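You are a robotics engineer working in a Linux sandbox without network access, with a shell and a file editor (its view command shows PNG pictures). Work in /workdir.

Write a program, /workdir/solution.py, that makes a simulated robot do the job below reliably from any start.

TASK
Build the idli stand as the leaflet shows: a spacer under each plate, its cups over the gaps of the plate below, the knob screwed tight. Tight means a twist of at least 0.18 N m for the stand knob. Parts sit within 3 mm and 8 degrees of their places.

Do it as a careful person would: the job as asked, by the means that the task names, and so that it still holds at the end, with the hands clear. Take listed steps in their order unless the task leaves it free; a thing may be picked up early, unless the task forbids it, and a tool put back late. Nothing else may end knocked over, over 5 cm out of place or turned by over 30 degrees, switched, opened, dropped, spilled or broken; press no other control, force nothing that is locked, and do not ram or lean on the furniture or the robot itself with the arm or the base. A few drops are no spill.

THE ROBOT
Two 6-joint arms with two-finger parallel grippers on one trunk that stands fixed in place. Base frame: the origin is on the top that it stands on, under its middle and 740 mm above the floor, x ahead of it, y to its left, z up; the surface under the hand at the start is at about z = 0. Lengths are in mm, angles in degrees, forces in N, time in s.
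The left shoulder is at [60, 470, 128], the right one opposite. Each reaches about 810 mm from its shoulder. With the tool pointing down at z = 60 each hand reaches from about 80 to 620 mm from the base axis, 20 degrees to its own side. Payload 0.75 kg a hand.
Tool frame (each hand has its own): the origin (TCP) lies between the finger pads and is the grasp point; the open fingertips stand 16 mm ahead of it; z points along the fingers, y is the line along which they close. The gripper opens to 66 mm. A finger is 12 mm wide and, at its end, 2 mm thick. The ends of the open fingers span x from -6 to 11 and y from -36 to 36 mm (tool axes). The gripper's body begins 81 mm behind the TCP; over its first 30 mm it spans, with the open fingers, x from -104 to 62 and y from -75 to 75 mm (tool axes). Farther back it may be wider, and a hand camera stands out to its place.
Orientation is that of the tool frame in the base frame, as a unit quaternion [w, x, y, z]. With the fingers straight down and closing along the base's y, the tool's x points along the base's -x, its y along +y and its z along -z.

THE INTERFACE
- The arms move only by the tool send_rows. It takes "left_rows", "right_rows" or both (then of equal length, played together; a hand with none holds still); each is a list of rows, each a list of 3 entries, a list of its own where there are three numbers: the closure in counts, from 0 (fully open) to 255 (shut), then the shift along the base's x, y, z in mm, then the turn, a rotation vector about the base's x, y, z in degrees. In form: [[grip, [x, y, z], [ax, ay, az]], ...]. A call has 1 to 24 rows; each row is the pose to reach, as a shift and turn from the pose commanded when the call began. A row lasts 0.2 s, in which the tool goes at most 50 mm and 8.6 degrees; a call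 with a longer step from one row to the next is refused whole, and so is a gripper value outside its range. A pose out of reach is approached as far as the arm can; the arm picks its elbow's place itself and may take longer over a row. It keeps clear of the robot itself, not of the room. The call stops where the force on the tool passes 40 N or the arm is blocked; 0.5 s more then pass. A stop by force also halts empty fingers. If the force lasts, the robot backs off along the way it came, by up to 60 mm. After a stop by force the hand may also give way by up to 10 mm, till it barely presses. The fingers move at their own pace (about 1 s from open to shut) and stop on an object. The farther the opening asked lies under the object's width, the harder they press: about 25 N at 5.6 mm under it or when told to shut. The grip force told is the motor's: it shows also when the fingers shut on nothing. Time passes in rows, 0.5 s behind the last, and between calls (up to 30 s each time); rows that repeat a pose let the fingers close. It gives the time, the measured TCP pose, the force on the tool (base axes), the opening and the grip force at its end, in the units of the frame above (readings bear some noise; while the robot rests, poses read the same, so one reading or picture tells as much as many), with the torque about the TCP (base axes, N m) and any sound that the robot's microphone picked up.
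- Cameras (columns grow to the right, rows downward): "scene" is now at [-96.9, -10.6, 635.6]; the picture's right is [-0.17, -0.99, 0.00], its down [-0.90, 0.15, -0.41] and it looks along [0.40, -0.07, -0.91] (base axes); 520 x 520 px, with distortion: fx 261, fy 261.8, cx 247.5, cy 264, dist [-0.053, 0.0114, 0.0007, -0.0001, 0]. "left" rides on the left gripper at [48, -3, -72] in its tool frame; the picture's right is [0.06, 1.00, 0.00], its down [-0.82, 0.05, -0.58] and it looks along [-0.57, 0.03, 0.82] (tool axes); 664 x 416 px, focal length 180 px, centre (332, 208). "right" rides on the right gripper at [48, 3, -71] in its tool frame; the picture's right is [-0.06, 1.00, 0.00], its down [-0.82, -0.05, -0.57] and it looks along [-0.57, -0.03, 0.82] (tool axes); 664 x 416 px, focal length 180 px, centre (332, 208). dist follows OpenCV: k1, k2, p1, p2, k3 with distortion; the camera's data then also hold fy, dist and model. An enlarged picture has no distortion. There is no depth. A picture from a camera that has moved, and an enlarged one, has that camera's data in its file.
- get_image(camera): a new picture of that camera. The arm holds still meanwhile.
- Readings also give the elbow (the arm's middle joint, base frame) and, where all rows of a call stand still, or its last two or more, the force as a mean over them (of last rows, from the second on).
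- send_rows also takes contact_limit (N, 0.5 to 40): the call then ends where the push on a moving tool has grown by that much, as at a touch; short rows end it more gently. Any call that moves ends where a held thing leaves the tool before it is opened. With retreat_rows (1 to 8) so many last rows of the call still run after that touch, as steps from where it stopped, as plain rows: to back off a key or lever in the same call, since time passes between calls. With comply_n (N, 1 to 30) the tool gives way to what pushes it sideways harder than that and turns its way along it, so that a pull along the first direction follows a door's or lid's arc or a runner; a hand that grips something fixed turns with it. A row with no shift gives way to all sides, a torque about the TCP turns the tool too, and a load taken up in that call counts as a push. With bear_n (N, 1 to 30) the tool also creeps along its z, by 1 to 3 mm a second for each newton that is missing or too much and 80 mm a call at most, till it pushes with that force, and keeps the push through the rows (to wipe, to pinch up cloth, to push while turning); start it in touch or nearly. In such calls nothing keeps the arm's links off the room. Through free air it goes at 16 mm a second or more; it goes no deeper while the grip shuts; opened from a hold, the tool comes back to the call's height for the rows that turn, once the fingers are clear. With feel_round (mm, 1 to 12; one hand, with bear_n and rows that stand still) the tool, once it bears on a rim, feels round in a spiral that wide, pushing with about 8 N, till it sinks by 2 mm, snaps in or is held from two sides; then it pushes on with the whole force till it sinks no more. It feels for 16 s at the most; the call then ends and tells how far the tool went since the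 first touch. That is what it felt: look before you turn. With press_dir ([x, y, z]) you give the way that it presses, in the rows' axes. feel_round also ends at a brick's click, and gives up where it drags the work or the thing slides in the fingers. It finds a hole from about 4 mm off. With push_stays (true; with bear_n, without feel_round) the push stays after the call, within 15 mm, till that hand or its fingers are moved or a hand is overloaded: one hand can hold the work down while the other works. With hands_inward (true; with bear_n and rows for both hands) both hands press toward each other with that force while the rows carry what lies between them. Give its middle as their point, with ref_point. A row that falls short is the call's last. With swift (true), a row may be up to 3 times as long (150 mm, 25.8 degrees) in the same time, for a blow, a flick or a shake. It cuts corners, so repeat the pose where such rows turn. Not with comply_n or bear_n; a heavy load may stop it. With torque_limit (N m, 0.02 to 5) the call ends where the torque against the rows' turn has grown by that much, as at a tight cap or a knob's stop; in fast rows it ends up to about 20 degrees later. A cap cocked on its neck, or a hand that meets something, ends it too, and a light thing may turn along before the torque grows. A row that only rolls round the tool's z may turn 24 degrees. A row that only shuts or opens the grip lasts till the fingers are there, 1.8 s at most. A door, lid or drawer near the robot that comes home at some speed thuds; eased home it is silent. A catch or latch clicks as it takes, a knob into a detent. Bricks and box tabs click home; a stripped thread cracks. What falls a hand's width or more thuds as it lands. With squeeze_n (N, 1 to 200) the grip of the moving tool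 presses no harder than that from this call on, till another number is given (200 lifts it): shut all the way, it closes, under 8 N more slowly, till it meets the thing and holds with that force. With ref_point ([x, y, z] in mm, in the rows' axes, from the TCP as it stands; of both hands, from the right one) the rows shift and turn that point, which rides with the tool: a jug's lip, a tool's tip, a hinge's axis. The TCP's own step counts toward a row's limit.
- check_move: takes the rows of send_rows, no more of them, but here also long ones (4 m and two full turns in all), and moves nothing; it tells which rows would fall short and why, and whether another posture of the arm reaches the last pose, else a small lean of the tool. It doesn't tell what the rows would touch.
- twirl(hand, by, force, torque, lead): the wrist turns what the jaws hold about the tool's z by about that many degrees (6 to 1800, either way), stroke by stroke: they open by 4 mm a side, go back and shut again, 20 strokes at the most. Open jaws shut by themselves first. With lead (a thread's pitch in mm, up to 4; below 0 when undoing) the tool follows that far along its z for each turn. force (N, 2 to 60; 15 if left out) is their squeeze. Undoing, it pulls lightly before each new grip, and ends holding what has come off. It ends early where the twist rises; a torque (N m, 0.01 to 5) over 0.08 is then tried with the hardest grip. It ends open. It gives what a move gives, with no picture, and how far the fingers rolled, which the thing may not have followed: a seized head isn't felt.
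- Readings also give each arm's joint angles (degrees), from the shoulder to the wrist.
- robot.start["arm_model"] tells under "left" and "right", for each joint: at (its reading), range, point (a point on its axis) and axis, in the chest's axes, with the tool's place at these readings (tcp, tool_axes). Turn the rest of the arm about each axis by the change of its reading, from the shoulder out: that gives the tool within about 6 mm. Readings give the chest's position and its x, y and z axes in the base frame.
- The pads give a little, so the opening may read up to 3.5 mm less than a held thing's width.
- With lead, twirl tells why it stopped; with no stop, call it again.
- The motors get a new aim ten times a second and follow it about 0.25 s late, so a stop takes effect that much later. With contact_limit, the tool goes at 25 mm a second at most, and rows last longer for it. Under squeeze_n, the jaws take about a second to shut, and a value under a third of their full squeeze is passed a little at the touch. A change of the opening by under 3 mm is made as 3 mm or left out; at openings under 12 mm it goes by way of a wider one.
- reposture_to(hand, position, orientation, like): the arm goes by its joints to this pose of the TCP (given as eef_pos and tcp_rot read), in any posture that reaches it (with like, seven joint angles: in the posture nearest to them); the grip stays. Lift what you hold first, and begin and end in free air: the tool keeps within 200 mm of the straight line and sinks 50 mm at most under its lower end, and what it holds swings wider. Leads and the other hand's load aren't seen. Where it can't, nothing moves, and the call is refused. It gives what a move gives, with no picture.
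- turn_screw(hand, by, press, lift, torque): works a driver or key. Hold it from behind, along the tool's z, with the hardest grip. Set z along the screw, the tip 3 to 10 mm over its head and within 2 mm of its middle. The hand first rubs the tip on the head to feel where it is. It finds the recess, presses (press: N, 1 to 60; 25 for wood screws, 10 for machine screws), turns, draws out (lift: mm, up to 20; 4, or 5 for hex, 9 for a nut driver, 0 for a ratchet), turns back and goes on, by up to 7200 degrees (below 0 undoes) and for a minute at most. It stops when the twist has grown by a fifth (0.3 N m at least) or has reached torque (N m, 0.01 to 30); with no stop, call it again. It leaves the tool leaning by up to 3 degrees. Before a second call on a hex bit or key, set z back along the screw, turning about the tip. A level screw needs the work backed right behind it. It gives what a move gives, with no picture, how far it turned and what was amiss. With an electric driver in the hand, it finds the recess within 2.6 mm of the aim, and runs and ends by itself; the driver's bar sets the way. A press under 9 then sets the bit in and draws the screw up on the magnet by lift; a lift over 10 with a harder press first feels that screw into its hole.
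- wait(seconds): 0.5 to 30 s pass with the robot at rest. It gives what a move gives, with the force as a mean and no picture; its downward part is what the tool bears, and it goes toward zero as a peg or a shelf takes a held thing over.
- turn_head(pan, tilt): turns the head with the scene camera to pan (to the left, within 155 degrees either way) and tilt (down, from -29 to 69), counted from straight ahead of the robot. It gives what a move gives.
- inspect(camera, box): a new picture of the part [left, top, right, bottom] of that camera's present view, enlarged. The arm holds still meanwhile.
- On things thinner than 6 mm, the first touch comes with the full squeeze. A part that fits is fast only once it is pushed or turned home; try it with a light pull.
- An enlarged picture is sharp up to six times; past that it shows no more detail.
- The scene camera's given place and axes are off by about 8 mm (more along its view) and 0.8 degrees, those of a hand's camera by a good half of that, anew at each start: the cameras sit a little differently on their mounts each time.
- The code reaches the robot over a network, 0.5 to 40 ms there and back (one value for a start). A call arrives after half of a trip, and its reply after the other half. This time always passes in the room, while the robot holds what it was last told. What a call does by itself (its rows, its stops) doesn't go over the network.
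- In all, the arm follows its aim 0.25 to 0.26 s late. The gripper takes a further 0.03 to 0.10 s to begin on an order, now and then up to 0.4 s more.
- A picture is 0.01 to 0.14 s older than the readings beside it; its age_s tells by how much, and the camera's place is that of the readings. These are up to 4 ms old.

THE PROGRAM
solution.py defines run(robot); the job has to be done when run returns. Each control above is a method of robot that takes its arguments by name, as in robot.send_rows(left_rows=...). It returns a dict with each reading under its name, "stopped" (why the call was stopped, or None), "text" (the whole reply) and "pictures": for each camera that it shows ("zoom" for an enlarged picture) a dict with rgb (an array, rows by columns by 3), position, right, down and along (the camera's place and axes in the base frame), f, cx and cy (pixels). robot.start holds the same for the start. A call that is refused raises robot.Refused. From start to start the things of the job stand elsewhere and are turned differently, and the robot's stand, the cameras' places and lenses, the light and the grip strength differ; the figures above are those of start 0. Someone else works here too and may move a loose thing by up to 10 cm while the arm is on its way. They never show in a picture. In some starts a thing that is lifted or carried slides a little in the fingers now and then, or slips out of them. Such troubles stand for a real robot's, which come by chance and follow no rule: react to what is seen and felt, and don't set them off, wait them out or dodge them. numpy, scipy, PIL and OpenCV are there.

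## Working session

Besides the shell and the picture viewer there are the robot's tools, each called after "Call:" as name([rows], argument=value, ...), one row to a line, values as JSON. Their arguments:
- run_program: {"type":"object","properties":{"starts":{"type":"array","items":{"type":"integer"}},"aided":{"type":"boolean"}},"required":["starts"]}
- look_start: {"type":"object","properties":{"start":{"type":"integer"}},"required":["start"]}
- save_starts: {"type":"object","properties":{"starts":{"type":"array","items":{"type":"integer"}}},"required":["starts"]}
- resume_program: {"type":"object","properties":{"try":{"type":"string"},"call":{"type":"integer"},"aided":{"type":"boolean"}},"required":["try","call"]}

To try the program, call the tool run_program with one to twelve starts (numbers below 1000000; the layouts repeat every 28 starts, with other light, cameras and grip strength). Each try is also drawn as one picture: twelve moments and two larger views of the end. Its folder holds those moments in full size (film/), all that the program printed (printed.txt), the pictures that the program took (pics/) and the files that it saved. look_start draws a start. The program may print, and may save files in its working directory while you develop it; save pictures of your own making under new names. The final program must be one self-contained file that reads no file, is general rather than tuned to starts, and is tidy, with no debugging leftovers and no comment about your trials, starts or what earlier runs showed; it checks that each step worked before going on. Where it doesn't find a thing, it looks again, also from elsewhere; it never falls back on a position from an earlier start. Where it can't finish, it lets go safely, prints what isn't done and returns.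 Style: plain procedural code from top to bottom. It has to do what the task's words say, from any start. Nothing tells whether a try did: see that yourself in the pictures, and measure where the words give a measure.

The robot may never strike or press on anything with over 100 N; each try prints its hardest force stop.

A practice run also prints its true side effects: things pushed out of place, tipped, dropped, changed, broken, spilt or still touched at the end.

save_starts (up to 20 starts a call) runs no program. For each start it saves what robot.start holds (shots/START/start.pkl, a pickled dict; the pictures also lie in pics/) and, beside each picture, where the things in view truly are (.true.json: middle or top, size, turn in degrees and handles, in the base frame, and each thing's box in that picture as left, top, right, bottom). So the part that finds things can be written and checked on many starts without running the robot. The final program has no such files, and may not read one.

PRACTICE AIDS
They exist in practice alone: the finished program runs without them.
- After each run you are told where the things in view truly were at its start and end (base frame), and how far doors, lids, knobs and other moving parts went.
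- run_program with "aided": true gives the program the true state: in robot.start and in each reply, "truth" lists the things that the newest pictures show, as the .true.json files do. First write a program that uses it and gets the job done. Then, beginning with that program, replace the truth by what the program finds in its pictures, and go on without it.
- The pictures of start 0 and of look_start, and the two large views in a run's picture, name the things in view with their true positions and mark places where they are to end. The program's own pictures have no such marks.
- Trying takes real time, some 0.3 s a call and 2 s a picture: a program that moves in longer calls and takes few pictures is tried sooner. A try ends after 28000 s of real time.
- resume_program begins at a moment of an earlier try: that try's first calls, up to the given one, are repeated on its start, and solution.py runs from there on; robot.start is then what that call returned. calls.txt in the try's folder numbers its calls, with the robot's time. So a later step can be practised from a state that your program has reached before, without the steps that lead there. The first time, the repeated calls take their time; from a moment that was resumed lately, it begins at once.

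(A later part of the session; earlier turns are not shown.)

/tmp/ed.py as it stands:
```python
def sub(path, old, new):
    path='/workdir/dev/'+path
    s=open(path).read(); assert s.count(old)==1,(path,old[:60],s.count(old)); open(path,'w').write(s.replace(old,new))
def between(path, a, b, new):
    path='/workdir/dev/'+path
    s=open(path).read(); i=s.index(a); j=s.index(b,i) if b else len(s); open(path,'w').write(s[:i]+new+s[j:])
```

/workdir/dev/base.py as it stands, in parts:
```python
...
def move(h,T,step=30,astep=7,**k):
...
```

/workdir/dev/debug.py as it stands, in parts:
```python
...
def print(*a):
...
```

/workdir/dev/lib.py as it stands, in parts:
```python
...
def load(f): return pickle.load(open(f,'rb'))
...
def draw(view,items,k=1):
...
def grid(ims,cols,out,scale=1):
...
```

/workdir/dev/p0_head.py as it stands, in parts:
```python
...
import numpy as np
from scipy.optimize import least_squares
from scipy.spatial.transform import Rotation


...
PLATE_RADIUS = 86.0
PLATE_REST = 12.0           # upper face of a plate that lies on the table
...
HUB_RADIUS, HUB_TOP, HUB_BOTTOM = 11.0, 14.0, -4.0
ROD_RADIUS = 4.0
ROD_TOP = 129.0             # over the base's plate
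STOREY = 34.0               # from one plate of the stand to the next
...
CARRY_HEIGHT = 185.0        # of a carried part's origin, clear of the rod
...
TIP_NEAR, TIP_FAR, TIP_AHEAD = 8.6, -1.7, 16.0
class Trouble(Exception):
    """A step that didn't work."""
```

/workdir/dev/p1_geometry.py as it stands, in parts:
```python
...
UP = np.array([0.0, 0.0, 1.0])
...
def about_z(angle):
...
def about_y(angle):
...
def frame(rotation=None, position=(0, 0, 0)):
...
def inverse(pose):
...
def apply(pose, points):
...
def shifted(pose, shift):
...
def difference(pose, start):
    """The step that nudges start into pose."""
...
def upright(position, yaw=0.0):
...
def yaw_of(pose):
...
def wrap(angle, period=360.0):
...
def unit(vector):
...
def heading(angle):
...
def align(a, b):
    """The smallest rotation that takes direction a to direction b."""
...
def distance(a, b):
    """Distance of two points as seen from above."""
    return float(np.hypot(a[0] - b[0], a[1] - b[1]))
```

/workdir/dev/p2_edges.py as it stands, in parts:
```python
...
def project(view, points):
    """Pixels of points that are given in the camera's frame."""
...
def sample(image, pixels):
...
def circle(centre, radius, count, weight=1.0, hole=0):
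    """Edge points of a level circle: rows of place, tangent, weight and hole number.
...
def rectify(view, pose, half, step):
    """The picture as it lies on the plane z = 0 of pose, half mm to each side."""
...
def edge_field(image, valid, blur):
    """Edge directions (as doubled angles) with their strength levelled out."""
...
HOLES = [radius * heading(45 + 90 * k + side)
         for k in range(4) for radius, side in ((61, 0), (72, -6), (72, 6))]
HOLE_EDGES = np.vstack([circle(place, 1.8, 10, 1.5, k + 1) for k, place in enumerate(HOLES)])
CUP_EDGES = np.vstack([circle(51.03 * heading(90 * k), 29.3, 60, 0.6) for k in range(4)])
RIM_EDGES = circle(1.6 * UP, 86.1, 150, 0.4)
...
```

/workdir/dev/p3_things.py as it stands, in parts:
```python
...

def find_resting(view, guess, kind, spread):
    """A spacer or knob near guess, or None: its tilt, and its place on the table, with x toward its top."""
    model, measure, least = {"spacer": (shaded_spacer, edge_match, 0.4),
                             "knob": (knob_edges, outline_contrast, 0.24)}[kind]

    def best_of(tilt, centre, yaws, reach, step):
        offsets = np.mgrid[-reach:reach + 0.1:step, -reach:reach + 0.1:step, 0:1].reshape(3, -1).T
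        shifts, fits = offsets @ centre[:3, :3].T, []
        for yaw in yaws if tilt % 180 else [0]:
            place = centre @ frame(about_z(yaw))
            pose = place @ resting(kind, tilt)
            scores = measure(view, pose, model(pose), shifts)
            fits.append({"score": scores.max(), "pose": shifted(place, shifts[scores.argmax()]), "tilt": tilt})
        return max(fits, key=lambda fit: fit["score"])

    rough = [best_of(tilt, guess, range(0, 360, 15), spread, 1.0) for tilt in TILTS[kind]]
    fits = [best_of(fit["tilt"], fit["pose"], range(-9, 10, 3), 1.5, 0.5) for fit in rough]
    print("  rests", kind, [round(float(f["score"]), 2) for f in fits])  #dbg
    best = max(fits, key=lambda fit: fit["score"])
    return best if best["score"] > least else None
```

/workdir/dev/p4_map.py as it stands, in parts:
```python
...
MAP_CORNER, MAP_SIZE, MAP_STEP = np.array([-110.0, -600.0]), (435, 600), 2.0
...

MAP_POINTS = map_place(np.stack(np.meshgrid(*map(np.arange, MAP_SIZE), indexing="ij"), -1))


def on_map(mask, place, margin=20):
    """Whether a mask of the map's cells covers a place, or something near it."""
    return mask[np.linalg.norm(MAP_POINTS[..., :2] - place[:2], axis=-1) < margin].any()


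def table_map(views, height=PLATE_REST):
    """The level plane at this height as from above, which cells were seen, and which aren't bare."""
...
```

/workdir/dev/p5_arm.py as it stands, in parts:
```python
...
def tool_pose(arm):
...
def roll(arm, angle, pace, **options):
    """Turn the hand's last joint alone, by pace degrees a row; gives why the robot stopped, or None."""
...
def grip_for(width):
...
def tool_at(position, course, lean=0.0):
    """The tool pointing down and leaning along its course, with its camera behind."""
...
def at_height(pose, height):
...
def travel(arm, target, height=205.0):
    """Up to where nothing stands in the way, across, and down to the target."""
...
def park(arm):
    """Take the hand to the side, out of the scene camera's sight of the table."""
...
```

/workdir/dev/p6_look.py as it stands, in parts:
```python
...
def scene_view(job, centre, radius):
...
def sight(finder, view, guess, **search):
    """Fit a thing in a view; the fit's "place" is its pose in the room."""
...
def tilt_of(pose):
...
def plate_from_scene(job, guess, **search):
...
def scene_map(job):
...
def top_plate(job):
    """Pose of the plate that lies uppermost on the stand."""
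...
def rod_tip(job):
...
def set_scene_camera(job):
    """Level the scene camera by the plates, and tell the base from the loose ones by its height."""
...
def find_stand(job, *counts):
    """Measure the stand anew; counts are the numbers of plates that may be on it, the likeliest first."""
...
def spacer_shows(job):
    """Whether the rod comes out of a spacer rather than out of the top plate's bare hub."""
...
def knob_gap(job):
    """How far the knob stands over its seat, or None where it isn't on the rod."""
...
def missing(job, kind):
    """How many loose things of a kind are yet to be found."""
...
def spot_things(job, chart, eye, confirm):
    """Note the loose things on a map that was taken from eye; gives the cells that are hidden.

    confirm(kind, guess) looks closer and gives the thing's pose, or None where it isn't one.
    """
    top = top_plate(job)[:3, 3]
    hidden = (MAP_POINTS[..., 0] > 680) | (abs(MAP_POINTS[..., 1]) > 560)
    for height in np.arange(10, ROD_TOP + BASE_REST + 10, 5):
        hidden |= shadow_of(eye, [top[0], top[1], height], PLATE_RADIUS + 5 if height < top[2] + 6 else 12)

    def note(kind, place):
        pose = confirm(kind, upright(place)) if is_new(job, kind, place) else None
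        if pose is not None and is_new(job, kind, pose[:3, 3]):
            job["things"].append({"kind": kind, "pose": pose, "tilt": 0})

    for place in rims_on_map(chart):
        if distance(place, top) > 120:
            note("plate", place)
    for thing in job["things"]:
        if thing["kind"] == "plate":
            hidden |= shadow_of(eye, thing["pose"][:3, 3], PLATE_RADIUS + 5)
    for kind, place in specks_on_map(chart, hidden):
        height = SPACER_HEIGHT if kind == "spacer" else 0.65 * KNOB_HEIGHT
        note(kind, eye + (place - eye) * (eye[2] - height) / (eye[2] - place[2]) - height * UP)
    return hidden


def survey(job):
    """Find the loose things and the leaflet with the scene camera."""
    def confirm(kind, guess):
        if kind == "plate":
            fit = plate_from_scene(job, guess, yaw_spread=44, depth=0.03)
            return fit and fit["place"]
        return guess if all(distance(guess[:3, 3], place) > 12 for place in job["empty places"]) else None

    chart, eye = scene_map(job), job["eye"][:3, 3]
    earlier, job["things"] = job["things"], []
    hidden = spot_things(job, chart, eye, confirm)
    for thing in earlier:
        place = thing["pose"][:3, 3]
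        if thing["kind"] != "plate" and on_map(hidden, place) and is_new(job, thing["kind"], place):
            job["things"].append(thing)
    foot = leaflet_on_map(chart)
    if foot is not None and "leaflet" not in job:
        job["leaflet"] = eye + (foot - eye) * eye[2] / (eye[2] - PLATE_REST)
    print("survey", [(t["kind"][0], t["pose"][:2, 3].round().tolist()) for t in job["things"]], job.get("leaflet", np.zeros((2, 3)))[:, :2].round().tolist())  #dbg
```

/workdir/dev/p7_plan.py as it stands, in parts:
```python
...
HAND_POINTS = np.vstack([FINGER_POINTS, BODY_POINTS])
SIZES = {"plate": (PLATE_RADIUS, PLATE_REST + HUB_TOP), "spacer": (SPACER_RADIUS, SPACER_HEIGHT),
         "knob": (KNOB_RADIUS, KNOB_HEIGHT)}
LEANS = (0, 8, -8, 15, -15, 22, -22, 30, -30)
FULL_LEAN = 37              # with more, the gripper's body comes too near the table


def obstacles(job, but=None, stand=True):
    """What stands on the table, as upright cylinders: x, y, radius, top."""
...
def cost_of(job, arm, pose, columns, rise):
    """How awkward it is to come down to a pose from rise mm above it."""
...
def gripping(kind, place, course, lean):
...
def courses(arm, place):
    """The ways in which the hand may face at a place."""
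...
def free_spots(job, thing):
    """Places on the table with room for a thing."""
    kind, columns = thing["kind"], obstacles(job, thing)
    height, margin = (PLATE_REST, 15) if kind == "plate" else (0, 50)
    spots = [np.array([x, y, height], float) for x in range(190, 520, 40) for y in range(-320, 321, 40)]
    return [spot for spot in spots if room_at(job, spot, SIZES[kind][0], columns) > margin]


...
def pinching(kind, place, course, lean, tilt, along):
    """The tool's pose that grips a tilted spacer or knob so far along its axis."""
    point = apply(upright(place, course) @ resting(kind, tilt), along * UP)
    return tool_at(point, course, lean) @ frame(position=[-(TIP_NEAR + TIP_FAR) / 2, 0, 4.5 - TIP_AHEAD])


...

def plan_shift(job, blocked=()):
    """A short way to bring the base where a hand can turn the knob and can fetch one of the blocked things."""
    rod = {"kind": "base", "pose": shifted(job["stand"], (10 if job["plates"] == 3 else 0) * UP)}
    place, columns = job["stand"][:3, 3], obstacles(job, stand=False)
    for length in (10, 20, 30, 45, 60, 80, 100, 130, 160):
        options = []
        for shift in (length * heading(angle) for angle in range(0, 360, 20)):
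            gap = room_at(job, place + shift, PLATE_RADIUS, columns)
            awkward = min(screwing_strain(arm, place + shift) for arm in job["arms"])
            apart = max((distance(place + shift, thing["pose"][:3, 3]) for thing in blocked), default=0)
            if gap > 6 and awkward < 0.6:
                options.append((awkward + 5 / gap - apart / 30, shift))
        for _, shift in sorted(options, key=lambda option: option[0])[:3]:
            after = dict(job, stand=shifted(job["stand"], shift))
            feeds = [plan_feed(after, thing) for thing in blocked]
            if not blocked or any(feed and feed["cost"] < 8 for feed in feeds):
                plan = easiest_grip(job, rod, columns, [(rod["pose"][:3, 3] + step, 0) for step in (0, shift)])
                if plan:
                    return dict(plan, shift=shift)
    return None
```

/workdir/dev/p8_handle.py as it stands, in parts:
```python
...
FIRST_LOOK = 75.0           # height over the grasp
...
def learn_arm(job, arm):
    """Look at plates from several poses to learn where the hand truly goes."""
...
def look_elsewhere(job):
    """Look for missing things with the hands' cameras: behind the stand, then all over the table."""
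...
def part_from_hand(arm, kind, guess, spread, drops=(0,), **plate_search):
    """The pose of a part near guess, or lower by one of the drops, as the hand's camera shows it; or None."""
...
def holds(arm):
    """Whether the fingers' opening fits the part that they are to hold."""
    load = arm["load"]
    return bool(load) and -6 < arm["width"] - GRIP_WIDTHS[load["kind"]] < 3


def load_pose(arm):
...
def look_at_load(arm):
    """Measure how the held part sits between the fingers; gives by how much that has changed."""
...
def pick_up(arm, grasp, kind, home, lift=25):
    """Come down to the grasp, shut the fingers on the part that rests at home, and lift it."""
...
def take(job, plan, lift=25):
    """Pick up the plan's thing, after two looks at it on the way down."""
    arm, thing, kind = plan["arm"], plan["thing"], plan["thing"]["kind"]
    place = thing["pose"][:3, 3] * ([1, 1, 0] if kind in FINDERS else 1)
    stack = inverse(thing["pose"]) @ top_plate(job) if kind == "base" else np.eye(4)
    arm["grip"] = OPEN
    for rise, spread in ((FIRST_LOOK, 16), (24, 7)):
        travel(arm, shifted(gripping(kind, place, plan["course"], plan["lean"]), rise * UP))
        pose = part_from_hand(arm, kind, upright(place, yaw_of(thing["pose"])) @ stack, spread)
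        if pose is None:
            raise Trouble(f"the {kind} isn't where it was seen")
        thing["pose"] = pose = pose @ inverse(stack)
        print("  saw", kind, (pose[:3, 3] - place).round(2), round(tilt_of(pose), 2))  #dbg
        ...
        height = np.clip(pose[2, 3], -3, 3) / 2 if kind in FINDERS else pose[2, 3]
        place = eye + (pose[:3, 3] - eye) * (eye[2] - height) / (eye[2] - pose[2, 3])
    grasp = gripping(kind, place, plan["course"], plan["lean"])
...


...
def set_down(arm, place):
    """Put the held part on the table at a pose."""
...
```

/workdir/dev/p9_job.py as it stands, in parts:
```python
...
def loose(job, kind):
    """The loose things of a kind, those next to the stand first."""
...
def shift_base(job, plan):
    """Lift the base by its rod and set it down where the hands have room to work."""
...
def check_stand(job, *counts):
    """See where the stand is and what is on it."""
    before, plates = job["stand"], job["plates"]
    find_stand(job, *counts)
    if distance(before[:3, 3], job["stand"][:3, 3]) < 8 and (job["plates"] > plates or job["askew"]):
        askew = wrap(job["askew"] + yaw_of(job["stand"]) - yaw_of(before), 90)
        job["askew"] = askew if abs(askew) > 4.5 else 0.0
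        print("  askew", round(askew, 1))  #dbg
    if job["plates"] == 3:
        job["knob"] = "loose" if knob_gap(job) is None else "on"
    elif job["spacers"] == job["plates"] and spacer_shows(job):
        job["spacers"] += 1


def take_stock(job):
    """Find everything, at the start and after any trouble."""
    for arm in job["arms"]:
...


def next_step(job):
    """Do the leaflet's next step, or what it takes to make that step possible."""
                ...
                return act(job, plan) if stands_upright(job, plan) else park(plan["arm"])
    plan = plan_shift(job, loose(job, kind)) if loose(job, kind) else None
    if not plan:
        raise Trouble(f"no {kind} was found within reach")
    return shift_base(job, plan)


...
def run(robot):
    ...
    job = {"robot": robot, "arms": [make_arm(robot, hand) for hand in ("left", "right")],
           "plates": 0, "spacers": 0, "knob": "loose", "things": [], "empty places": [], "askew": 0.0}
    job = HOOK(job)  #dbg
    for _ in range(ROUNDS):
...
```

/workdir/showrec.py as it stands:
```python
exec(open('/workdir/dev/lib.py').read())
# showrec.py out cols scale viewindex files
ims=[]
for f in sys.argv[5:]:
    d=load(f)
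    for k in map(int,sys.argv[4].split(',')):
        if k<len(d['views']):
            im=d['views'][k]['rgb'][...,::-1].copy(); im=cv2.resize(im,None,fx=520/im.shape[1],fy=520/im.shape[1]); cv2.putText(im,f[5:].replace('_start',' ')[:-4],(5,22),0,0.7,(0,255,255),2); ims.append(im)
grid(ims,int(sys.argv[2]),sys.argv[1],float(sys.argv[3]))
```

```bash
cd /workdir && cat > dev/p8b_fallen.py <<'E'
# ---------------------------------------------------------------- parts that have fallen on or against others

SLANTS = [about_z(angle) @ about_y(tilt) for tilt in range(0, 66, 8)
          for angle in np.linspace(0, 360, np.clip(tilt, 1, 24), endpoint=False)]
ATTITUDES = [about_z(137.5 * k) @ about_y(np.degrees(np.arccos(1 - (k + 0.5) / 80))) for k in range(160)]
HAND_FACES = ConvexHull(HAND_POINTS).equations
OPENINGS = {"plate": 66, "spacer": 34, "knob": 50}      # narrow enough to dip into a cup


def slanted_rims(chart, eye, top):
    """Poses at which the map shows a plate's rim, at any slant, on the table or on the stand's top."""
    field = edge_field(chart["image"], cv2.erode(chart["seen"].astype(np.uint8), np.ones((5, 5))), 1.5)
    near = cv2.dilate(chart["taken"].astype(np.uint8), np.ones((9, 9))) & ~BEYOND_REACH
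    marks = MAP_POINTS[::2, ::2][near[::2, ::2] > 0]
    best, poses = np.zeros(len(marks)), np.tile(np.eye(4), (len(marks), 1, 1))
    for slant in SLANTS:
        sine = np.hypot(*slant[:2, 2])
        on_rim = 3.5 + PLATE_RADIUS * sine
        for height, reach in ((max(on_rim, PLATE_REST + CUP_CIRCLE * sine), np.inf), (top[2] + on_rim, 70)):
            centres = on_level(eye, marks, height)
            which = np.flatnonzero((apart(centres, [top]) < reach) & (unit(eye - centres) @ slant[:, 2] > 0.33))
            if not len(which):
                continue
            rims = on_level(eye, centres[which, None] + RIM_EDGES[::4, :3] @ slant.T, PLATE_REST)
            cells = (rims[..., :2] - MAP_CORNER) / MAP_STEP
            x, y = unit(np.roll(cells, 1, 1) - np.roll(cells, -1, 1)).transpose(2, 0, 1)
            found = sample(field, cells[..., ::-1])
            scores = (found[..., 0] * (x * x - y * y) - found[..., 1] * 2 * x * y).mean(1)
            better = which[scores > best[which]]
            best[which] = np.maximum(best[which], scores)
            poses[better, :3, :3], poses[better, :3, 3] = slant, centres[better]
    places = []
    while best.max() > 0.12 and len(places) < 12:
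        places.append(poses[best.argmax()])
        print("  slanted", places[-1][:3, 3].round(), round(tilt_of(places[-1])), best.max().round(2))  #dbg
        best[apart(marks, [marks[best.argmax()]]) < 40] = 0
    return places


def caught_plate(job):
    """A plate that leans on something or has slid under the stand's rim, or None."""
    top = top_plate(job)[:3, 3]
    for guess in slanted_rims(scene_map(job), job["eye"][:3, 3], top):
        fit = plate_from_scene(job, guess, yaw_spread=44, lean=6, depth=0.09)
        if fit and fit["holes"] >= 4:
            pose, away = fit["place"], distance(fit["place"][:3, 3], top)
            print("  caught?", pose[:3, 3].round(), round(tilt_of(pose)), round(away))  #dbg
            if away > 10 and tilt_of(pose) > 4 or pose[2, 3] < 20 and away < 2 * PLATE_RADIUS + 4:
                return {"kind": "plate", "pose": pose, "tilt": 0}
    return None


def lying_on_plate(points, kind):
    """Where the middle of a spacer or knob is that lies over these points of a plate's face."""
    dip = np.sqrt(np.maximum(CUP_CURVE ** 2 - apart(points, CUPS) ** 2, 0)) - CUP_CURVE + CUP_DEPTH
    return points + (SIZES[kind][0] - np.maximum(dip, 0))[..., None] * UP


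def blot_on_plate(view, plate, kind, post):
    """The point of a plate's face with signs of a spacer (fine detail) or the knob (darkness), or None.

    plate is the plate's pose in the camera's frame, post is the height of the rod that stands out of it.
    """
    image, clear = rectify(view, plate, 100, 0.5)
    points = np.mgrid[0:1, -100:100.1:0.5, -100:100.1:0.5][::-1, 0].transpose(1, 2, 0)
    eye, radii, tone = inverse(plate)[:3, 3], np.linalg.norm(points, axis=2), np.log(image.mean(2) + 25)
    if kind == "spacer":
        signs = np.minimum(abs(cv2.GaussianBlur(tone, (0, 0), 0.8) - cv2.GaussianBlur(tone, (0, 0), 1.6)) * 25, 1)
        clear &= (apart(points, HOLES) > 3.5) & (abs(apart(points, CUPS) - CUP_RADIUS) > 1.8) & (radii < 82)
        for height, radius in ((HUB_TOP, HUB_RADIUS + 2), (post, 2 * ROD_RADIUS)):
            clear &= apart(points, on_level(eye, np.arange(0, height + 1, 2)[:, None] * UP, 0)) > radius
    else:
        signs = np.clip((np.median(tone[radii < 82]) - tone) / 1.5, 0, 1)
    disc = cv2.getStructuringElement(cv2.MORPH_ELLIPSE, (int(4.4 * SIZES[kind][0]) | 1,) * 2)
    total, share = (cv2.filter2D(np.float32(part), -1, disc / disc.sum()) for part in (signs * clear, clear))
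    cells = on_level(eye, lying_on_plate(points, kind), 0)[..., :2] * 2 + 200
    scores = sample(total / np.maximum(share, 0.5) ** 0.7, cells) * (radii > 19) * (radii < 81)
    print("  blot", kind, scores.max().round(2))  #dbg
    return points.reshape(-1, 3)[scores.argmax()] if scores.max() > 0.3 else None


def middle_near(view, plate, kind, point):
    """The middle of a spacer or knob that lies on a plate near point, in any attitude; in the plate's frame."""
    model, measure, _ = MATCHERS[kind]
    radius, height = SIZES[kind]
    middles = lying_on_plate(point + np.mgrid[-8:9, -8:9, 0:1].reshape(3, -1).T * radius / 9, kind)
    scores = []
    for attitude in ATTITUDES:
        pose = plate @ frame(attitude, point - attitude[:, 2] * height / 2)
        if kind == "knob" or pose[:3, 2] @ pose[:3, 3] < 0:
            scores.append(measure(view, pose, model(pose)[::2], (middles - point) @ plate[:3, :3].T))
    return middles[np.max(scores, 0).argmax()]


def stray_part(job):
    """A missing knob or spacer that lies on the stand or on a loose plate, or None."""
    kinds = [kind for kind in ("knob", "spacer") if missing(job, kind) > 0]
    hosts = [(top_plate(job), ROD_TOP - job["plates"] * STOREY)]
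    hosts += [(thing["pose"], 0) for thing in job["things"] if thing["kind"] == "plate"]
    for guess, post in hosts if kinds else []:
        view = scene_view(job, guess[:3, 3], 100)
        fit = sight(find_plate, view, guess, depth=0.03)
        for kind in kinds if fit else []:
            point = blot_on_plate(view, fit["pose"], kind, post)
            if point is not None:
                middle = apply(fit["place"], middle_near(view, fit["pose"], kind, point))
                return {"kind": kind, "pose": upright(middle), "host": fit["place"]}
    return None


def post_gap(tool, top, radius):
    """The gap between the hand, on its way down to a pose, and an upright post."""
    points = apply(inverse(tool), top - np.arange(0, 200, 5)[:, None] * UP)
    return (points @ HAND_FACES[:, :3].T + HAND_FACES[:, 3]).max(1).min() - radius


def plan_rescue(job, thing):
    """A way to take a plate by its hub, or a spacer or knob by its middle, to a free spot; or None."""
    kind, place, host = thing["kind"], thing["pose"][:3, 3], thing.get("host", thing["pose"])
    slant, around = frame(align(UP, thing["pose"][:3, 2]), place), obstacles(job)
    columns = around[apart(around, [host[:3, 3]]) > 10]
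    posts = [(rod_tip(job), ROD_RADIUS)]
    if kind != "plate" and "host" in thing:
        posts.append((apply(host, HUB_TOP * UP), HUB_RADIUS))

    def grip(course, lean):
        return gripping(kind, [0, 0, 0], course, lean) if kind == "plate" else tool_at([0, 0, 0], course, lean) @ PINCH

    picks = []
    for arm in job["arms"]:
        for lean in (*LEANS, FULL_LEAN, -FULL_LEAN):
            for course in courses(arm, place):
                grasp = slant @ grip(course, lean)
                gap = min(post_gap(grasp, *post) for post in posts)
                cost = cost_of(job, arm, grasp, columns, max(CARRY_HEIGHT - place[2], 0)) if gap > 3 else np.inf
                picks.append((cost + (lean / 25) ** 2 + (max(20 - gap, 0) / 6) ** 2, arm, lean, grasp))
    spots = [spot + (0 if kind == "plate" else SIZES[kind][0] + 2) * UP for spot in free_spots(job, thing)]
    for price, arm, lean, grasp in sorted(picks, key=lambda pick: pick[0])[:12:3]:
        ends = [shifted(grip(course, lean), spot) for spot in spots for course in courses(arm, spot)[3::3]]
        prices = [cost_of(job, arm, end, around, CARRY_HEIGHT) + distance(end[:3, 3], MIDDLE) / 150 for end in ends]
        if np.isfinite(price + min(prices, default=np.inf)):
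            print("right rescue", kind, arm["hand"], lean, place.round(), round(tilt_of(slant)), round(price, 1), ends[np.argmin(prices)][:3, 3].round(), round(min(prices), 1))  #dbg
            return {"arm": arm, "thing": thing, "grasp": grasp, "end": ends[np.argmin(prices)]}
    return None


def way_out(job, plate):
    """The shift that frees a caught plate: out from under the stand's rim, or up and off the stand."""
    top, place, normal = top_plate(job)[:3, 3], plate[:3, 3], plate[:3, 2]
    outward, overlap = unit((place - top) * [1, 1, 0]), 2 * PLATE_RADIUS + 5 - distance(place, top)
    if overlap > 0 and (top + PLATE_RADIUS * outward - place) @ normal > 2 and distance(place, top) > PLATE_RADIUS:
        return overlap * outward + 4 * UP
    return 8 * outward + 25 * UP


def rescue(job, plan):
    """Take a fallen part to a free spot; the plate that it lies on, or is, guides the hand."""
    arm, thing, grasp, kind = plan["arm"], plan["thing"], plan["grasp"], plan["thing"]["kind"]
    pose, host = thing["pose"], thing["pose"] if kind == "plate" else thing.get("host")
    arm["grip"] = int(grip_for(OPENINGS[kind]))
    for rise, spread in ((FIRST_LOOK, 16), (35, 7)):
        travel(arm, shifted(grasp, rise * UP), 240)
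        seen = None if host is None else part_from_hand(arm, "plate", host, spread, lean=3)
        if seen is not None:
            print("  host", difference(seen, host).round(1))  #dbg
            pose, grasp, host = (seen @ inverse(host) @ each for each in (pose, grasp, host))
    pick_up(arm, grasp, kind if kind == "plate" else "stray", pose, 0)
    freed = shifted(tool_pose(arm), way_out(job, pose) if kind == "plate" else 25 * UP)
    move(arm, shifted(tool_pose(arm), 4 * UP), freed, speed=30, touching=True)
    move(arm, at_height(freed, max(freed[2, 3], 240)), speed=100)
    home = plan["end"] @ arm["load"]["held"]
    if kind == "plate":
        look_at_load(arm)
        home = upright([*home[:2, 3], PLATE_REST], yaw_of(plan["end"] @ arm["load"]["held"]))
    arm["load"]["home"] = home
    set_down(arm, home)
    park(arm)
E
cat > /tmp/e1.py <<'E'
exec(open('/tmp/ed.py').read())
sub('p0_head.py', "from scipy.optimize import least_squares\n", "from scipy.optimize import least_squares\nfrom scipy.spatial import ConvexHull\n")
sub('p0_head.py', "ROD_RADIUS = 4.0\n", "CUP_CIRCLE, CUP_RADIUS = 51.03, 29.3    # from the hub to a cup's middle, and from there to its edge\nCUP_DEPTH, CUP_CURVE = 11.0, 44.5\nROD_RADIUS = 4.0\n")
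sub('p1_geometry.py', '''    return float(np.hypot(a[0] - b[0], a[1] - b[1]))
''', '''    return float(np.hypot(a[0] - b[0], a[1] - b[1]))


def apart(points, centres):
    """Distance of each of the points to the nearest of the centres, as seen from above."""
    return np.min([np.hypot(points[..., 0] - x, points[..., 1] - y) for x, y, _ in centres], 0)


def on_level(eye, points, height):
    """Where the sights from eye through the points meet the level plane at this height."""
    return eye + (points - eye) * (eye[2] - height) / (eye[2] - points[..., 2:])
''')
sub('p2_edges.py', "CUP_EDGES = np.vstack([circle(51.03 * heading(90 * k), 29.3, 60, 0.6) for k in range(4)])", "CUPS = [CUP_CIRCLE * heading(90 * k) for k in range(4)]\nCUP_EDGES = np.vstack([circle(place, CUP_RADIUS, 60, 0.6) for place in CUPS])")
sub('p3_things.py', '''def find_resting(view, guess, kind, spread):''', '''MATCHERS = {"spacer": (shaded_spacer, edge_match, 0.4), "knob": (knob_edges, outline_contrast, 0.24)}


def find_resting(view, guess, kind, spread):''')
sub('p3_things.py', '''    model, measure, least = {"spacer": (shaded_spacer, edge_match, 0.4),
                             "knob": (knob_edges, outline_contrast, 0.24)}[kind]
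''', '''    model, measure, least = MATCHERS[kind]
''')
sub('p4_map.py', '''indexing="ij"), -1))
''', '''indexing="ij"), -1))
BEYOND_REACH = (MAP_POINTS[..., 0] > 680) | (abs(MAP_POINTS[..., 1]) > 560)
''')
sub('p4_map.py', "mask[np.linalg.norm(MAP_POINTS[..., :2] - place[:2], axis=-1) < margin].any()", "mask[apart(MAP_POINTS, [place]) < margin].any()")
sub('p6_look.py', "    hidden = (MAP_POINTS[..., 0] > 680) | (abs(MAP_POINTS[..., 1]) > 560)\n", "    hidden = BEYOND_REACH.copy()\n")
sub('p6_look.py', "eye + (place - eye) * (eye[2] - height) / (eye[2] - place[2]) - height * UP", "on_level(eye, place, height) - height * UP")
sub('p6_look.py', "eye + (foot - eye) * eye[2] / (eye[2] - PLATE_REST)", "on_level(eye, foot, 0)")
sub('p8_handle.py', "eye + (pose[:3, 3] - eye) * (eye[2] - height) / (eye[2] - pose[2, 3])", "on_level(eye, pose[:3, 3], height)")
sub('p7_plan.py', '''FULL_LEAN = 37              # with more, the gripper's body comes too near the table
''', '''FULL_LEAN = 37              # with more, the gripper's body comes too near the table
PINCH = frame(position=[-(TIP_NEAR + TIP_FAR) / 2, 0, 4.5 - TIP_AHEAD])     # the tool about a point that it pinches
MIDDLE = (330, 0)           # of the table's part that both hands reach
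''')
sub('p7_plan.py', "tool_at(point, course, lean) @ frame(position=[-(TIP_NEAR + TIP_FAR) / 2, 0, 4.5 - TIP_AHEAD])", "tool_at(point, course, lean) @ PINCH")
sub('p7_plan.py', '''    height, margin = (PLATE_REST, 15) if kind == "plate" else (0, 50)
    spots = [np.array([x, y, height], float) for x in range(190, 520, 40) for y in range(-320, 321, 40)]
''', '''    height, margin, near, wide, step = (PLATE_REST, 12, 130, 390, 30) if kind == "plate" else (0, 50, 190, 320, 40)
    spots = [np.array([x, y, height], float) for x in range(near, 521, step) for y in range(-wide, wide + 1, step)]
''')
sub('p8_handle.py', '''    load = arm["load"]
    return bool(load) and''', '''    load = arm["load"]
    if load and load["kind"] == "stray":
        return arm["width"] > 10
    return bool(load) and''')
E
python3 /tmp/e1.py
cat > /tmp/t5.py <<'E'
exec(open('/workdir/dev/lib.py').read())
for kind in ('spacer', 'knob'):
  for it in load('/tmp/strays.pkl'):
    if it['kind'] != kind: continue
    w = it['views'][0]; assert w['scene']
    t0=time.time()
    p = blot_on_plate(w['view'], w['pose'], kind, 159 - it['z'] if it['stand'] else 0)
    tr = [q for n, q in w['truth'] if kind in n]
    m = p is not None and middle_near(w['view'], w['pose'], kind, p)
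    print(it['name'], tr, p, m, (m - tr[0]).round(1) if tr and p is not None else '', round(time.time()-t0,1))
E
python3 /tmp/t5.py
```

```text
  blot spacer 0.6
252/spacer0 [array([53.43, -5.06, -2.  ])] [51.  -0.5  0. ] [54.   -4.5  -1.67] [0.6 0.6 0.3] 0.4
  blot spacer 0.21
252/spacer1 [] None False  0.1
  blot spacer 0.69
253/spacer0 [array([-40.74,  -5.52,   1.  ])] [-43.  -7.   0.] [-47.    -8.    -1.09] [-6.3 -2.5 -2.1] 0.4
  blot spacer 0.67
253/spacer1 [array([ 6.12, 42.75,  0.  ])] [ 9. 49.  0.] [ 7.   42.   -0.51] [ 0.9 -0.7 -0.5] 0.3
  blot spacer 0.64
254/spacer0 [array([49.68, -0.44, -2.  ])] [44.5  5.   0. ] [49.5  -1.   -1.96] [-0.2 -0.6  0. ] 0.4
  blot spacer 0.21
254/spacer1 [array([ 1.6 ,  3.23, 22.  ])] None False  0.1
  blot spacer 0.66
255/spacer0 [array([ 11.74, -47.82,   1.  ])] [ 10.5 -48.    0. ] [ 12.5  -49.    -0.16] [ 0.8 -1.2 -1.2] 0.4
  blot spacer 0.64
256/spacer0 [array([53.03,  0.85, -4.  ])] [57.5 -3.5  0. ] [52.5   0.5  -1.97] [-0.5 -0.3  2. ] 0.3
  blot spacer 0.23
256/spacer1 [] None False  0.1
  blot spacer 0.59
257/spacer0 [array([  5.01, -55.  ,  -1.  ])] [  1. -55.   0.] [  4.   -55.    -1.64] [-1.  -0.  -0.6] 0.4
  blot spacer 0.22
257/spacer1 [] None False  0.1
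  blot spacer 0.33
258/spacer0 [array([39.6 , 36.73,  8.  ])] [37.5 40.   0. ] [37.5 35.   9. ] [-2.1 -1.7  1. ] 0.3
  blot spacer 0.15
259/spacer0 [] None False  0.2
  blot spacer 0.23
259/spacer1 [] None False  0.1
  blot spacer 0.14
260/spacer0 [] None False  0.2
  blot spacer 0.59
260/spacer1 [array([ 14.78, -18.19,   8.  ])] [ 11.5 -16.5   0. ] [ 13.5 -17.5   9. ] [-1.3  0.7  1. ] 0.2
  blot spacer 0.48
261/spacer1 [array([ -7.37, -53.2 ,  -1.  ])] [-12.5 -55.    0. ] [ -5.5  -59.    -0.93] [ 1.9 -5.8  0.1] 0.2
  blot knob 0.52
252/knob2 [array([20.69, -4.59, 14.  ])] [28. -8.  0.] [28.   -8.   12.17] [ 7.3 -3.4 -1.8] 1.3
  blot knob 0.18
254/knob2 [] None False  0.0
  blot knob 0.45
255/knob2 [array([47.98,  1.74,  7.  ])] [36.5  5.   0. ] [50.63  3.23  5.02] [ 2.7  1.5 -2. ] 1.2
  blot knob 0.56
256/knob2 [array([-10.12,  40.81,   8.  ])] [-17.  43.   0.] [-4.63 41.23  6.24] [ 5.5  0.4 -1.8] 1.2
  blot knob 0.43
257/knob2 [array([42.  ,  5.01,  7.  ])] [36.  5.  0.] [43.07  5.    5.9 ] [ 1.1 -0.  -1.1] 1.4
  blot knob 0.62
258/knob2 [array([-9.37, 61.72,  3.  ])] [-15.  59.   0.] [-11.47  67.83   9.82] [-2.1  6.1  6.8] 1.3
  blot knob 0.19
260/knob2 [] None False  0.1
  blot knob 0.68
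261/knob2 [array([ 0.04, 54.67,  2.  ])] [-14.   48.5   0. ] [-14.    55.57   7.4 ] [-14.    0.9   5.4] 1.2
```

```bash
cd /workdir && cat > /tmp/t6.py <<'E'
exec(open('/workdir/dev/lib.py').read())
ims=[]
for it in load('/tmp/strays.pkl'):
    kind=it['kind']; w = it['views'][0]; view=w['view']; plate=w['pose']
    tr = [q for n, q in w['truth'] if kind in n]
    if not tr or it['name'] not in ('253/spacer0','261/spacer1','252/knob2','256/knob2','258/knob2','261/knob2'): continue
    point = blot_on_plate(view, plate, kind, 159 - it['z'] if it['stand'] else 0)
    model, measure, _ = MATCHERS[kind]
    radius, height = SIZES[kind]
    middles = lying_on_plate(point + np.mgrid[-8:9, -8:9, 0:1].reshape(3, -1).T * radius / 9, kind)
    best=(-1,)
    for attitude in ATTITUDES:
        pose = plate @ frame(attitude, point - attitude[:, 2] * height / 2)
        if kind == "knob" or pose[:3, 2] @ pose[:3, 3] < 0:
            s=measure(view, pose, model(pose)[::2], (middles - point) @ plate[:3, :3].T)
            if s.max()>best[0]: best=(s.max(), shifted(pose,(middles[s.argmax()] - point) @ plate[:3, :3].T))
    im=draw(view,[(best[1],model(best[1])[::2],None)],3)
    c=(project(view,apply(plate,tr[0]))*3).astype(int); cv2.circle(im,tuple(c),4,(0,255,0),-1)
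    im=np.pad(im,((200,200),(200,200),(0,0)))[c[1]:c[1]+400,c[0]:c[0]+400].copy(); cv2.putText(im,it['name']+' %.2f'%best[0],(5,22),0,0.7,(0,255,255),2); ims.append(im)
grid(ims,3,'/tmp/o.png')
E
python3 /tmp/t6.py >/dev/null
```

```text
(no output)
```

View /tmp/o.png

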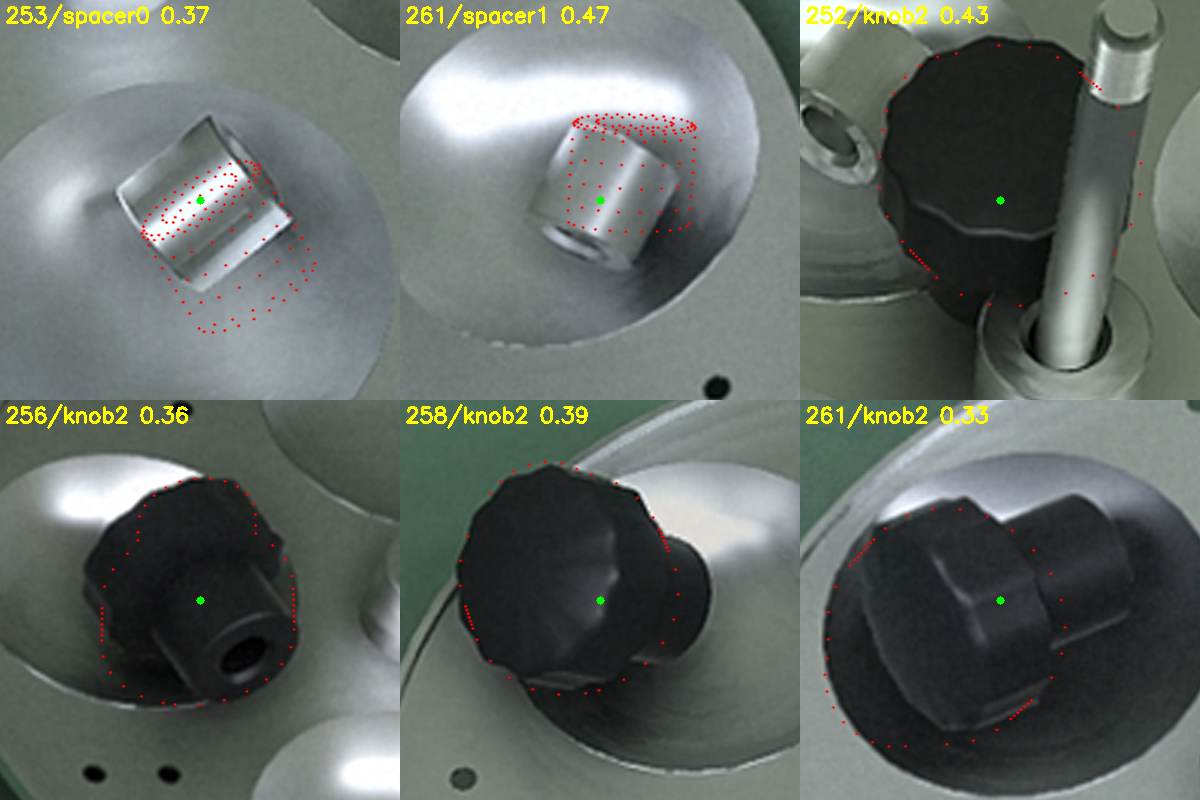

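```bash
cd /workdir && cat > /tmp/e2.py <<'E'
exec(open('/tmp/ed.py').read())
sub('p8b_fallen.py', '''    return middles[np.max(scores, 0).argmax()]
''', '''    return (middles[np.max(scores, 0).argmax()] + middles[len(middles) // 2]) / 2
''')
sub('p8b_fallen.py', '''    """The middle of a spacer or knob that lies on a plate near point, in any attitude; in the plate's frame."""
''', '''    """The middle of a spacer or knob that lies on a plate near point, in the plate's frame.

    As glare and mirror images can mislead the outline's fit, it is only followed halfway.
    """
''')
sub('p8b_fallen.py', '''    pick_up(arm, grasp, kind if kind == "plate" else "stray", pose, 0)
    freed = shifted(tool_pose(arm), way_out(job, pose) if kind == "plate" else 25 * UP)
    move(arm, shifted(tool_pose(arm), 4 * UP), freed, speed=30, touching=True)
''', '''    pick_up(arm, grasp, kind if kind == "plate" else "stray", pose, 4)
    freed = shifted(tool_pose(arm), way_out(job, pose) if kind == "plate" else 25 * UP)
    move(arm, freed, speed=30, touching=True)
''')
sub('p8b_fallen.py', "return overlap * outward + 4 * UP", "return overlap * outward")
sub('p8b_fallen.py', '''    set_down(arm, home)
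    park(arm)
''', '''    set_down(arm, home)
    park(arm)
    survey(job)
''')
sub('p9_job.py', '''    find_stand(job, *counts)
    if distance(before[:3, 3], job["stand"][:3, 3]) < 8 and (job["plates"] > plates or job["askew"]):
        askew = wrap(job["askew"] + yaw_of(job["stand"]) - yaw_of(before), 90)
        job["askew"] = askew if abs(askew) > 4.5 else 0.0
        print("  askew", round(askew, 1))  #dbg
    if job["plates"] == 3:
        job["knob"] = "loose" if knob_gap(job) is None else "on"
    elif job["spacers"] == job["plates"] and spacer_shows(job):
        job["spacers"] += 1
''', '''    find_stand(job, *counts)
    if job["plates"] == 3:
        job["knob"] = "loose" if knob_gap(job) is None else "on"
    elif job["spacers"] == job["plates"] and spacer_shows(job):
        job["spacers"] += 1
    if job["plates"] and job["knob"] == "loose" and distance(before[:3, 3], job["stand"][:3, 3]) < 8:
        askew = wrap(job["askew"] + yaw_of(job["stand"]) - yaw_of(before), 90)
        job["askew"] = askew if abs(askew) > 3 else 0.0
        print("  askew", round(askew, 1))  #dbg
''')
sub('p9_job.py', '''    before, plates = job["stand"], job["plates"]
''', '''    before = job["stand"]
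''')
between('p9_job.py', 'def take_stock(job):', 'def next_step(job):', '''def clear_away(job, thing):
    """Take a fallen part to a free spot, if there is one and a hand can get at it; gives whether that was done."""
    plan = thing and plan_rescue(job, thing)
    if plan:
        rescue(job, plan)
    return bool(plan)


def take_stock(job):
    """Find everything, at the start and after any trouble, and clear away what has fallen on other things."""
    for arm in job["arms"]:
        park(arm)
    if "stand" in job:
        plate = caught_plate(job) if job["plates"] < 3 else None
        if plate:
            survey(job)
            clear_away(job, plate)
        check_stand(job, *range(job["plates"], job["spacers"] + 1))
    else:
        set_scene_camera(job)
    survey(job)
    for arm in job["arms"]:
        if len(arm["sightings"]) < 2:
            learn_arm(job, arm)
    look_elsewhere(job)
    clear_away(job, stray_part(job))


def make_way(job, kind):
    """No part of this kind can be taken as things stand: move one that lies awkwardly, or else the base."""
    things = loose(job, kind)
    for thing in things:
        if thing["tilt"] and clear_away(job, dict(thing, pose=shifted(thing["pose"], SIZES[kind][0] * UP))):
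            return
    plan = plan_shift(job, things) if things else None if job["uncovered"] else plan_shift(job, least=160)
    if not plan:
        raise Trouble(f"no {kind} was found within reach")
    shift_base(job, plan)
    if not things:
        job["uncovered"] = True
        take_stock(job)


''')
sub('p9_job.py', '''    plan = plan_shift(job, loose(job, kind)) if loose(job, kind) else None
    if not plan:
        raise Trouble(f"no {kind} was found within reach")
    return shift_base(job, plan)
''', '''    return make_way(job, kind)
''')
sub('p9_job.py', '''           "plates": 0, "spacers": 0, "knob": "loose", "things": [], "empty places": [], "askew": 0.0}
''', '''           "plates": 0, "spacers": 0, "knob": "loose", "askew": 0.0,
           "things": [], "empty places": [], "uncovered": False}
''')
sub('p7_plan.py', "def plan_shift(job, blocked=()):", "def plan_shift(job, blocked=(), lengths=(10, 20, 30, 45, 60, 80, 100, 130, 160)):")
sub('p7_plan.py', "    for length in (10, 20, 30, 45, 60, 80, 100, 130, 160):\n", "    for length in lengths:\n")
sub('p9_job.py', "plan_shift(job, least=160)", "plan_shift(job, (), (180, 210))")
E
python3 /tmp/e2.py && python3 build.py && cat > /tmp/t7.py <<'E'
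exec(open('/workdir/dev/lib.py').read())
def one(f):
    d = load(f); v = d['views'][0]; v['rgb'] = v['rgb'].astype(np.float32)
    job = load(glob.glob(os.path.dirname(f)+'/plate_*.job')[0])
    out=[]
    globals()['print']=lambda *a: out.append(' '.join(map(str,a)))
    globals()['scene_map']=lambda job: table_map([v])
    globals()['scene_view']=lambda job,c,r: v
    t0=time.time()
    th = caught_plate(job); t1=time.time()
    out=[o for o in out if 'caught' in o]
    plan = th and plan_rescue(job, th)
    return f+' '+str([(t['centre'], t['tilt']) for t in d['truth'] if 'plate' in t['name'] and t['tilt'] > 6])+' %.1f %.1f\n'%(t1-t0,time.time()-t1)+'\n'.join(out)+'\n'+str(th and way_out(job,th['pose']))
from multiprocessing import Pool
cv2.setNumThreads(1)
import builtins
with Pool(2) as p:
    for r in p.map(one, sorted(glob.glob('runs/031*/plate.rec'))): builtins.print(r)
E
python3 /tmp/t7.py
```

```text
2107 lines
runs/031_start224/plate.rec [] 7.4 0.3
  caught? [208. -71.  98.] 0 2
  caught? [376. -80.  13.] 0 167
right rescue plate right -8 [376. -80.  13.] 0 0.7 [ 374. -177.   30.] 1.2
[10.18 -0.56 -0.  ]
runs/031_start225/plate.rec [([225.0, 124.0, 105.0], 60)] 25.2 0.0

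None
runs/031_start226/plate.rec [([264.0, -118.0, 35.0], 21)] 4.8 0.2
  caught? [ 265. -128.   34.] 21 91
right rescue plate right -8 [ 265. -128.   34.] 21 2.2 [ 223. -206.   30.] 1.5
[-4.23 -6.79 25.  ]
runs/031_start227/plate.rec [([344.0, -95.0, 21.0], 10)] 7.5 0.3
  caught? [188. -28.  98.] 0 4
  caught? [ 338. -101.   21.] 10 163
right rescue plate right 0 [ 338. -101.   21.] 10 0.0 [ 372. -117.   30.] 0.8
[12.86 -6.27 -0.  ]
runs/031_start228/plate.rec [([135.0, -51.0, 50.0], 33)] 5.7 0.2
  caught? [137. -46.  49.] 33 106
right rescue plate right -37 [137. -46.  49.] 33 8.5 [ 319. -121.   28.] 1.2
[-2.9  -7.46 25.  ]
runs/031_start229/plate.rec [([398.0, -78.0, 35.0], 21)] 9.3 0.4
  caught? [265.   8.  98.] 4 1
  caught? [400. -78.  34.] 21 159
right rescue plate right 8 [400. -78.  34.] 21 0.1 [ 431. -119.   31.] 1.0
[15.22 -9.81 -0.  ]
runs/031_start230/plate.rec [([302.0, -100.0, 50.0], 33)] 7.2 0.3
  caught? [307. -89.  49.] 33 105
right rescue plate right -8 [307. -89.  49.] 33 2.5 [ 373. -147.   30.] 1.0
[ 55.5 -45.8  -0. ]
runs/031_start231/plate.rec [([412.0, -37.0, 32.0], 19)] 5.2 0.2
  caught? [399. -44.  31.] 19 105
right rescue plate right 8 [399. -44.  31.] 19 2.6 [ 431. -119.   31.] 1.1
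[ 3.12 -7.37 25.  ]
runs/031_start234/plate.rec [] 7.4 0.2
  caught? [189. -33.  64.] 0 3
  caught? [147. 139.  13.] 0 174
right rescue plate left -8 [147. 139.  13.] 0 0.5 [313. 207.  30.] 1.4
[-0.74  3.03 -0.  ]
runs/031_start235/plate.rec [([363.0, -83.0, 22.0], 11)] 6.8 0.3
  caught? [257.  52.  65.] 0 1
  caught? [359. -87.  22.] 11 171
right rescue plate right 0 [359. -87.  22.] 11 0.0 [ 342. -117.   30.] 0.8
[ 3.3  -4.52 -0.  ]
```

```bash
cd /workdir && python3 showrec.py /tmp/o.png 4 0.75 0,2 runs/031_start225/plate.rec runs/031_start227/plate.rec runs/031_start229/plate.rec runs/031_start230/plate.rec runs/031_start235/plate.rec runs/031_start228/plate.rec; python3 - <<'E'
exec(open('/workdir/dev/lib.py').read())
for f in sorted(glob.glob('runs/031*/plate.rec')):
    d=load(f); print(f, d['top'][:3,3].round(), d['plates'])
d=load('runs/031_start225/plate.rec'); v=d['views'][0]; v['rgb']=v['rgb'].astype(np.float32)
for g in slanted_rims(table_map([v]), v['pose'][:3,3], d['top'][:3,3]): pass
E
```

```text
runs/031_start224/plate.rec [210. -71.  98.] 2
runs/031_start225/plate.rec [260.  94.  30.] 0
runs/031_start226/plate.rec [313. -51.  29.] 0
runs/031_start227/plate.rec [192. -29.  98.] 2
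runs/031_start228/plate.rec [175.  53.  63.] 1
runs/031_start229/plate.rec [266.   8.  98.] 2
runs/031_start230/plate.rec [226. -22.  64.] 1
runs/031_start231/plate.rec [358.  52.  30.] 0
runs/031_start234/plate.rec [188. -30.  64.] 1
runs/031_start235/plate.rec [258.  52.  64.] 1
  slanted [234. 109. 105.] 56 0.6
  slanted [270.  92.  12.] 0 0.45
  slanted [279.  91.  89.] 40 0.42
  slanted [354. 143.  49.] 32 0.32
  slanted [496. 234.  38.] 24 0.31
  slanted [317. 151.  49.] 32 0.31
  slanted [220. 128.  67.] 48 0.29
  slanted [270.  61.  75.] 56 0.28
  slanted [496. 150.  38.] 24 0.27
  slanted [199.  64.  81.] 64 0.24
  slanted [392. 162.  49.] 32 0.24
  slanted [314.  61.  75.] 56 0.24
```

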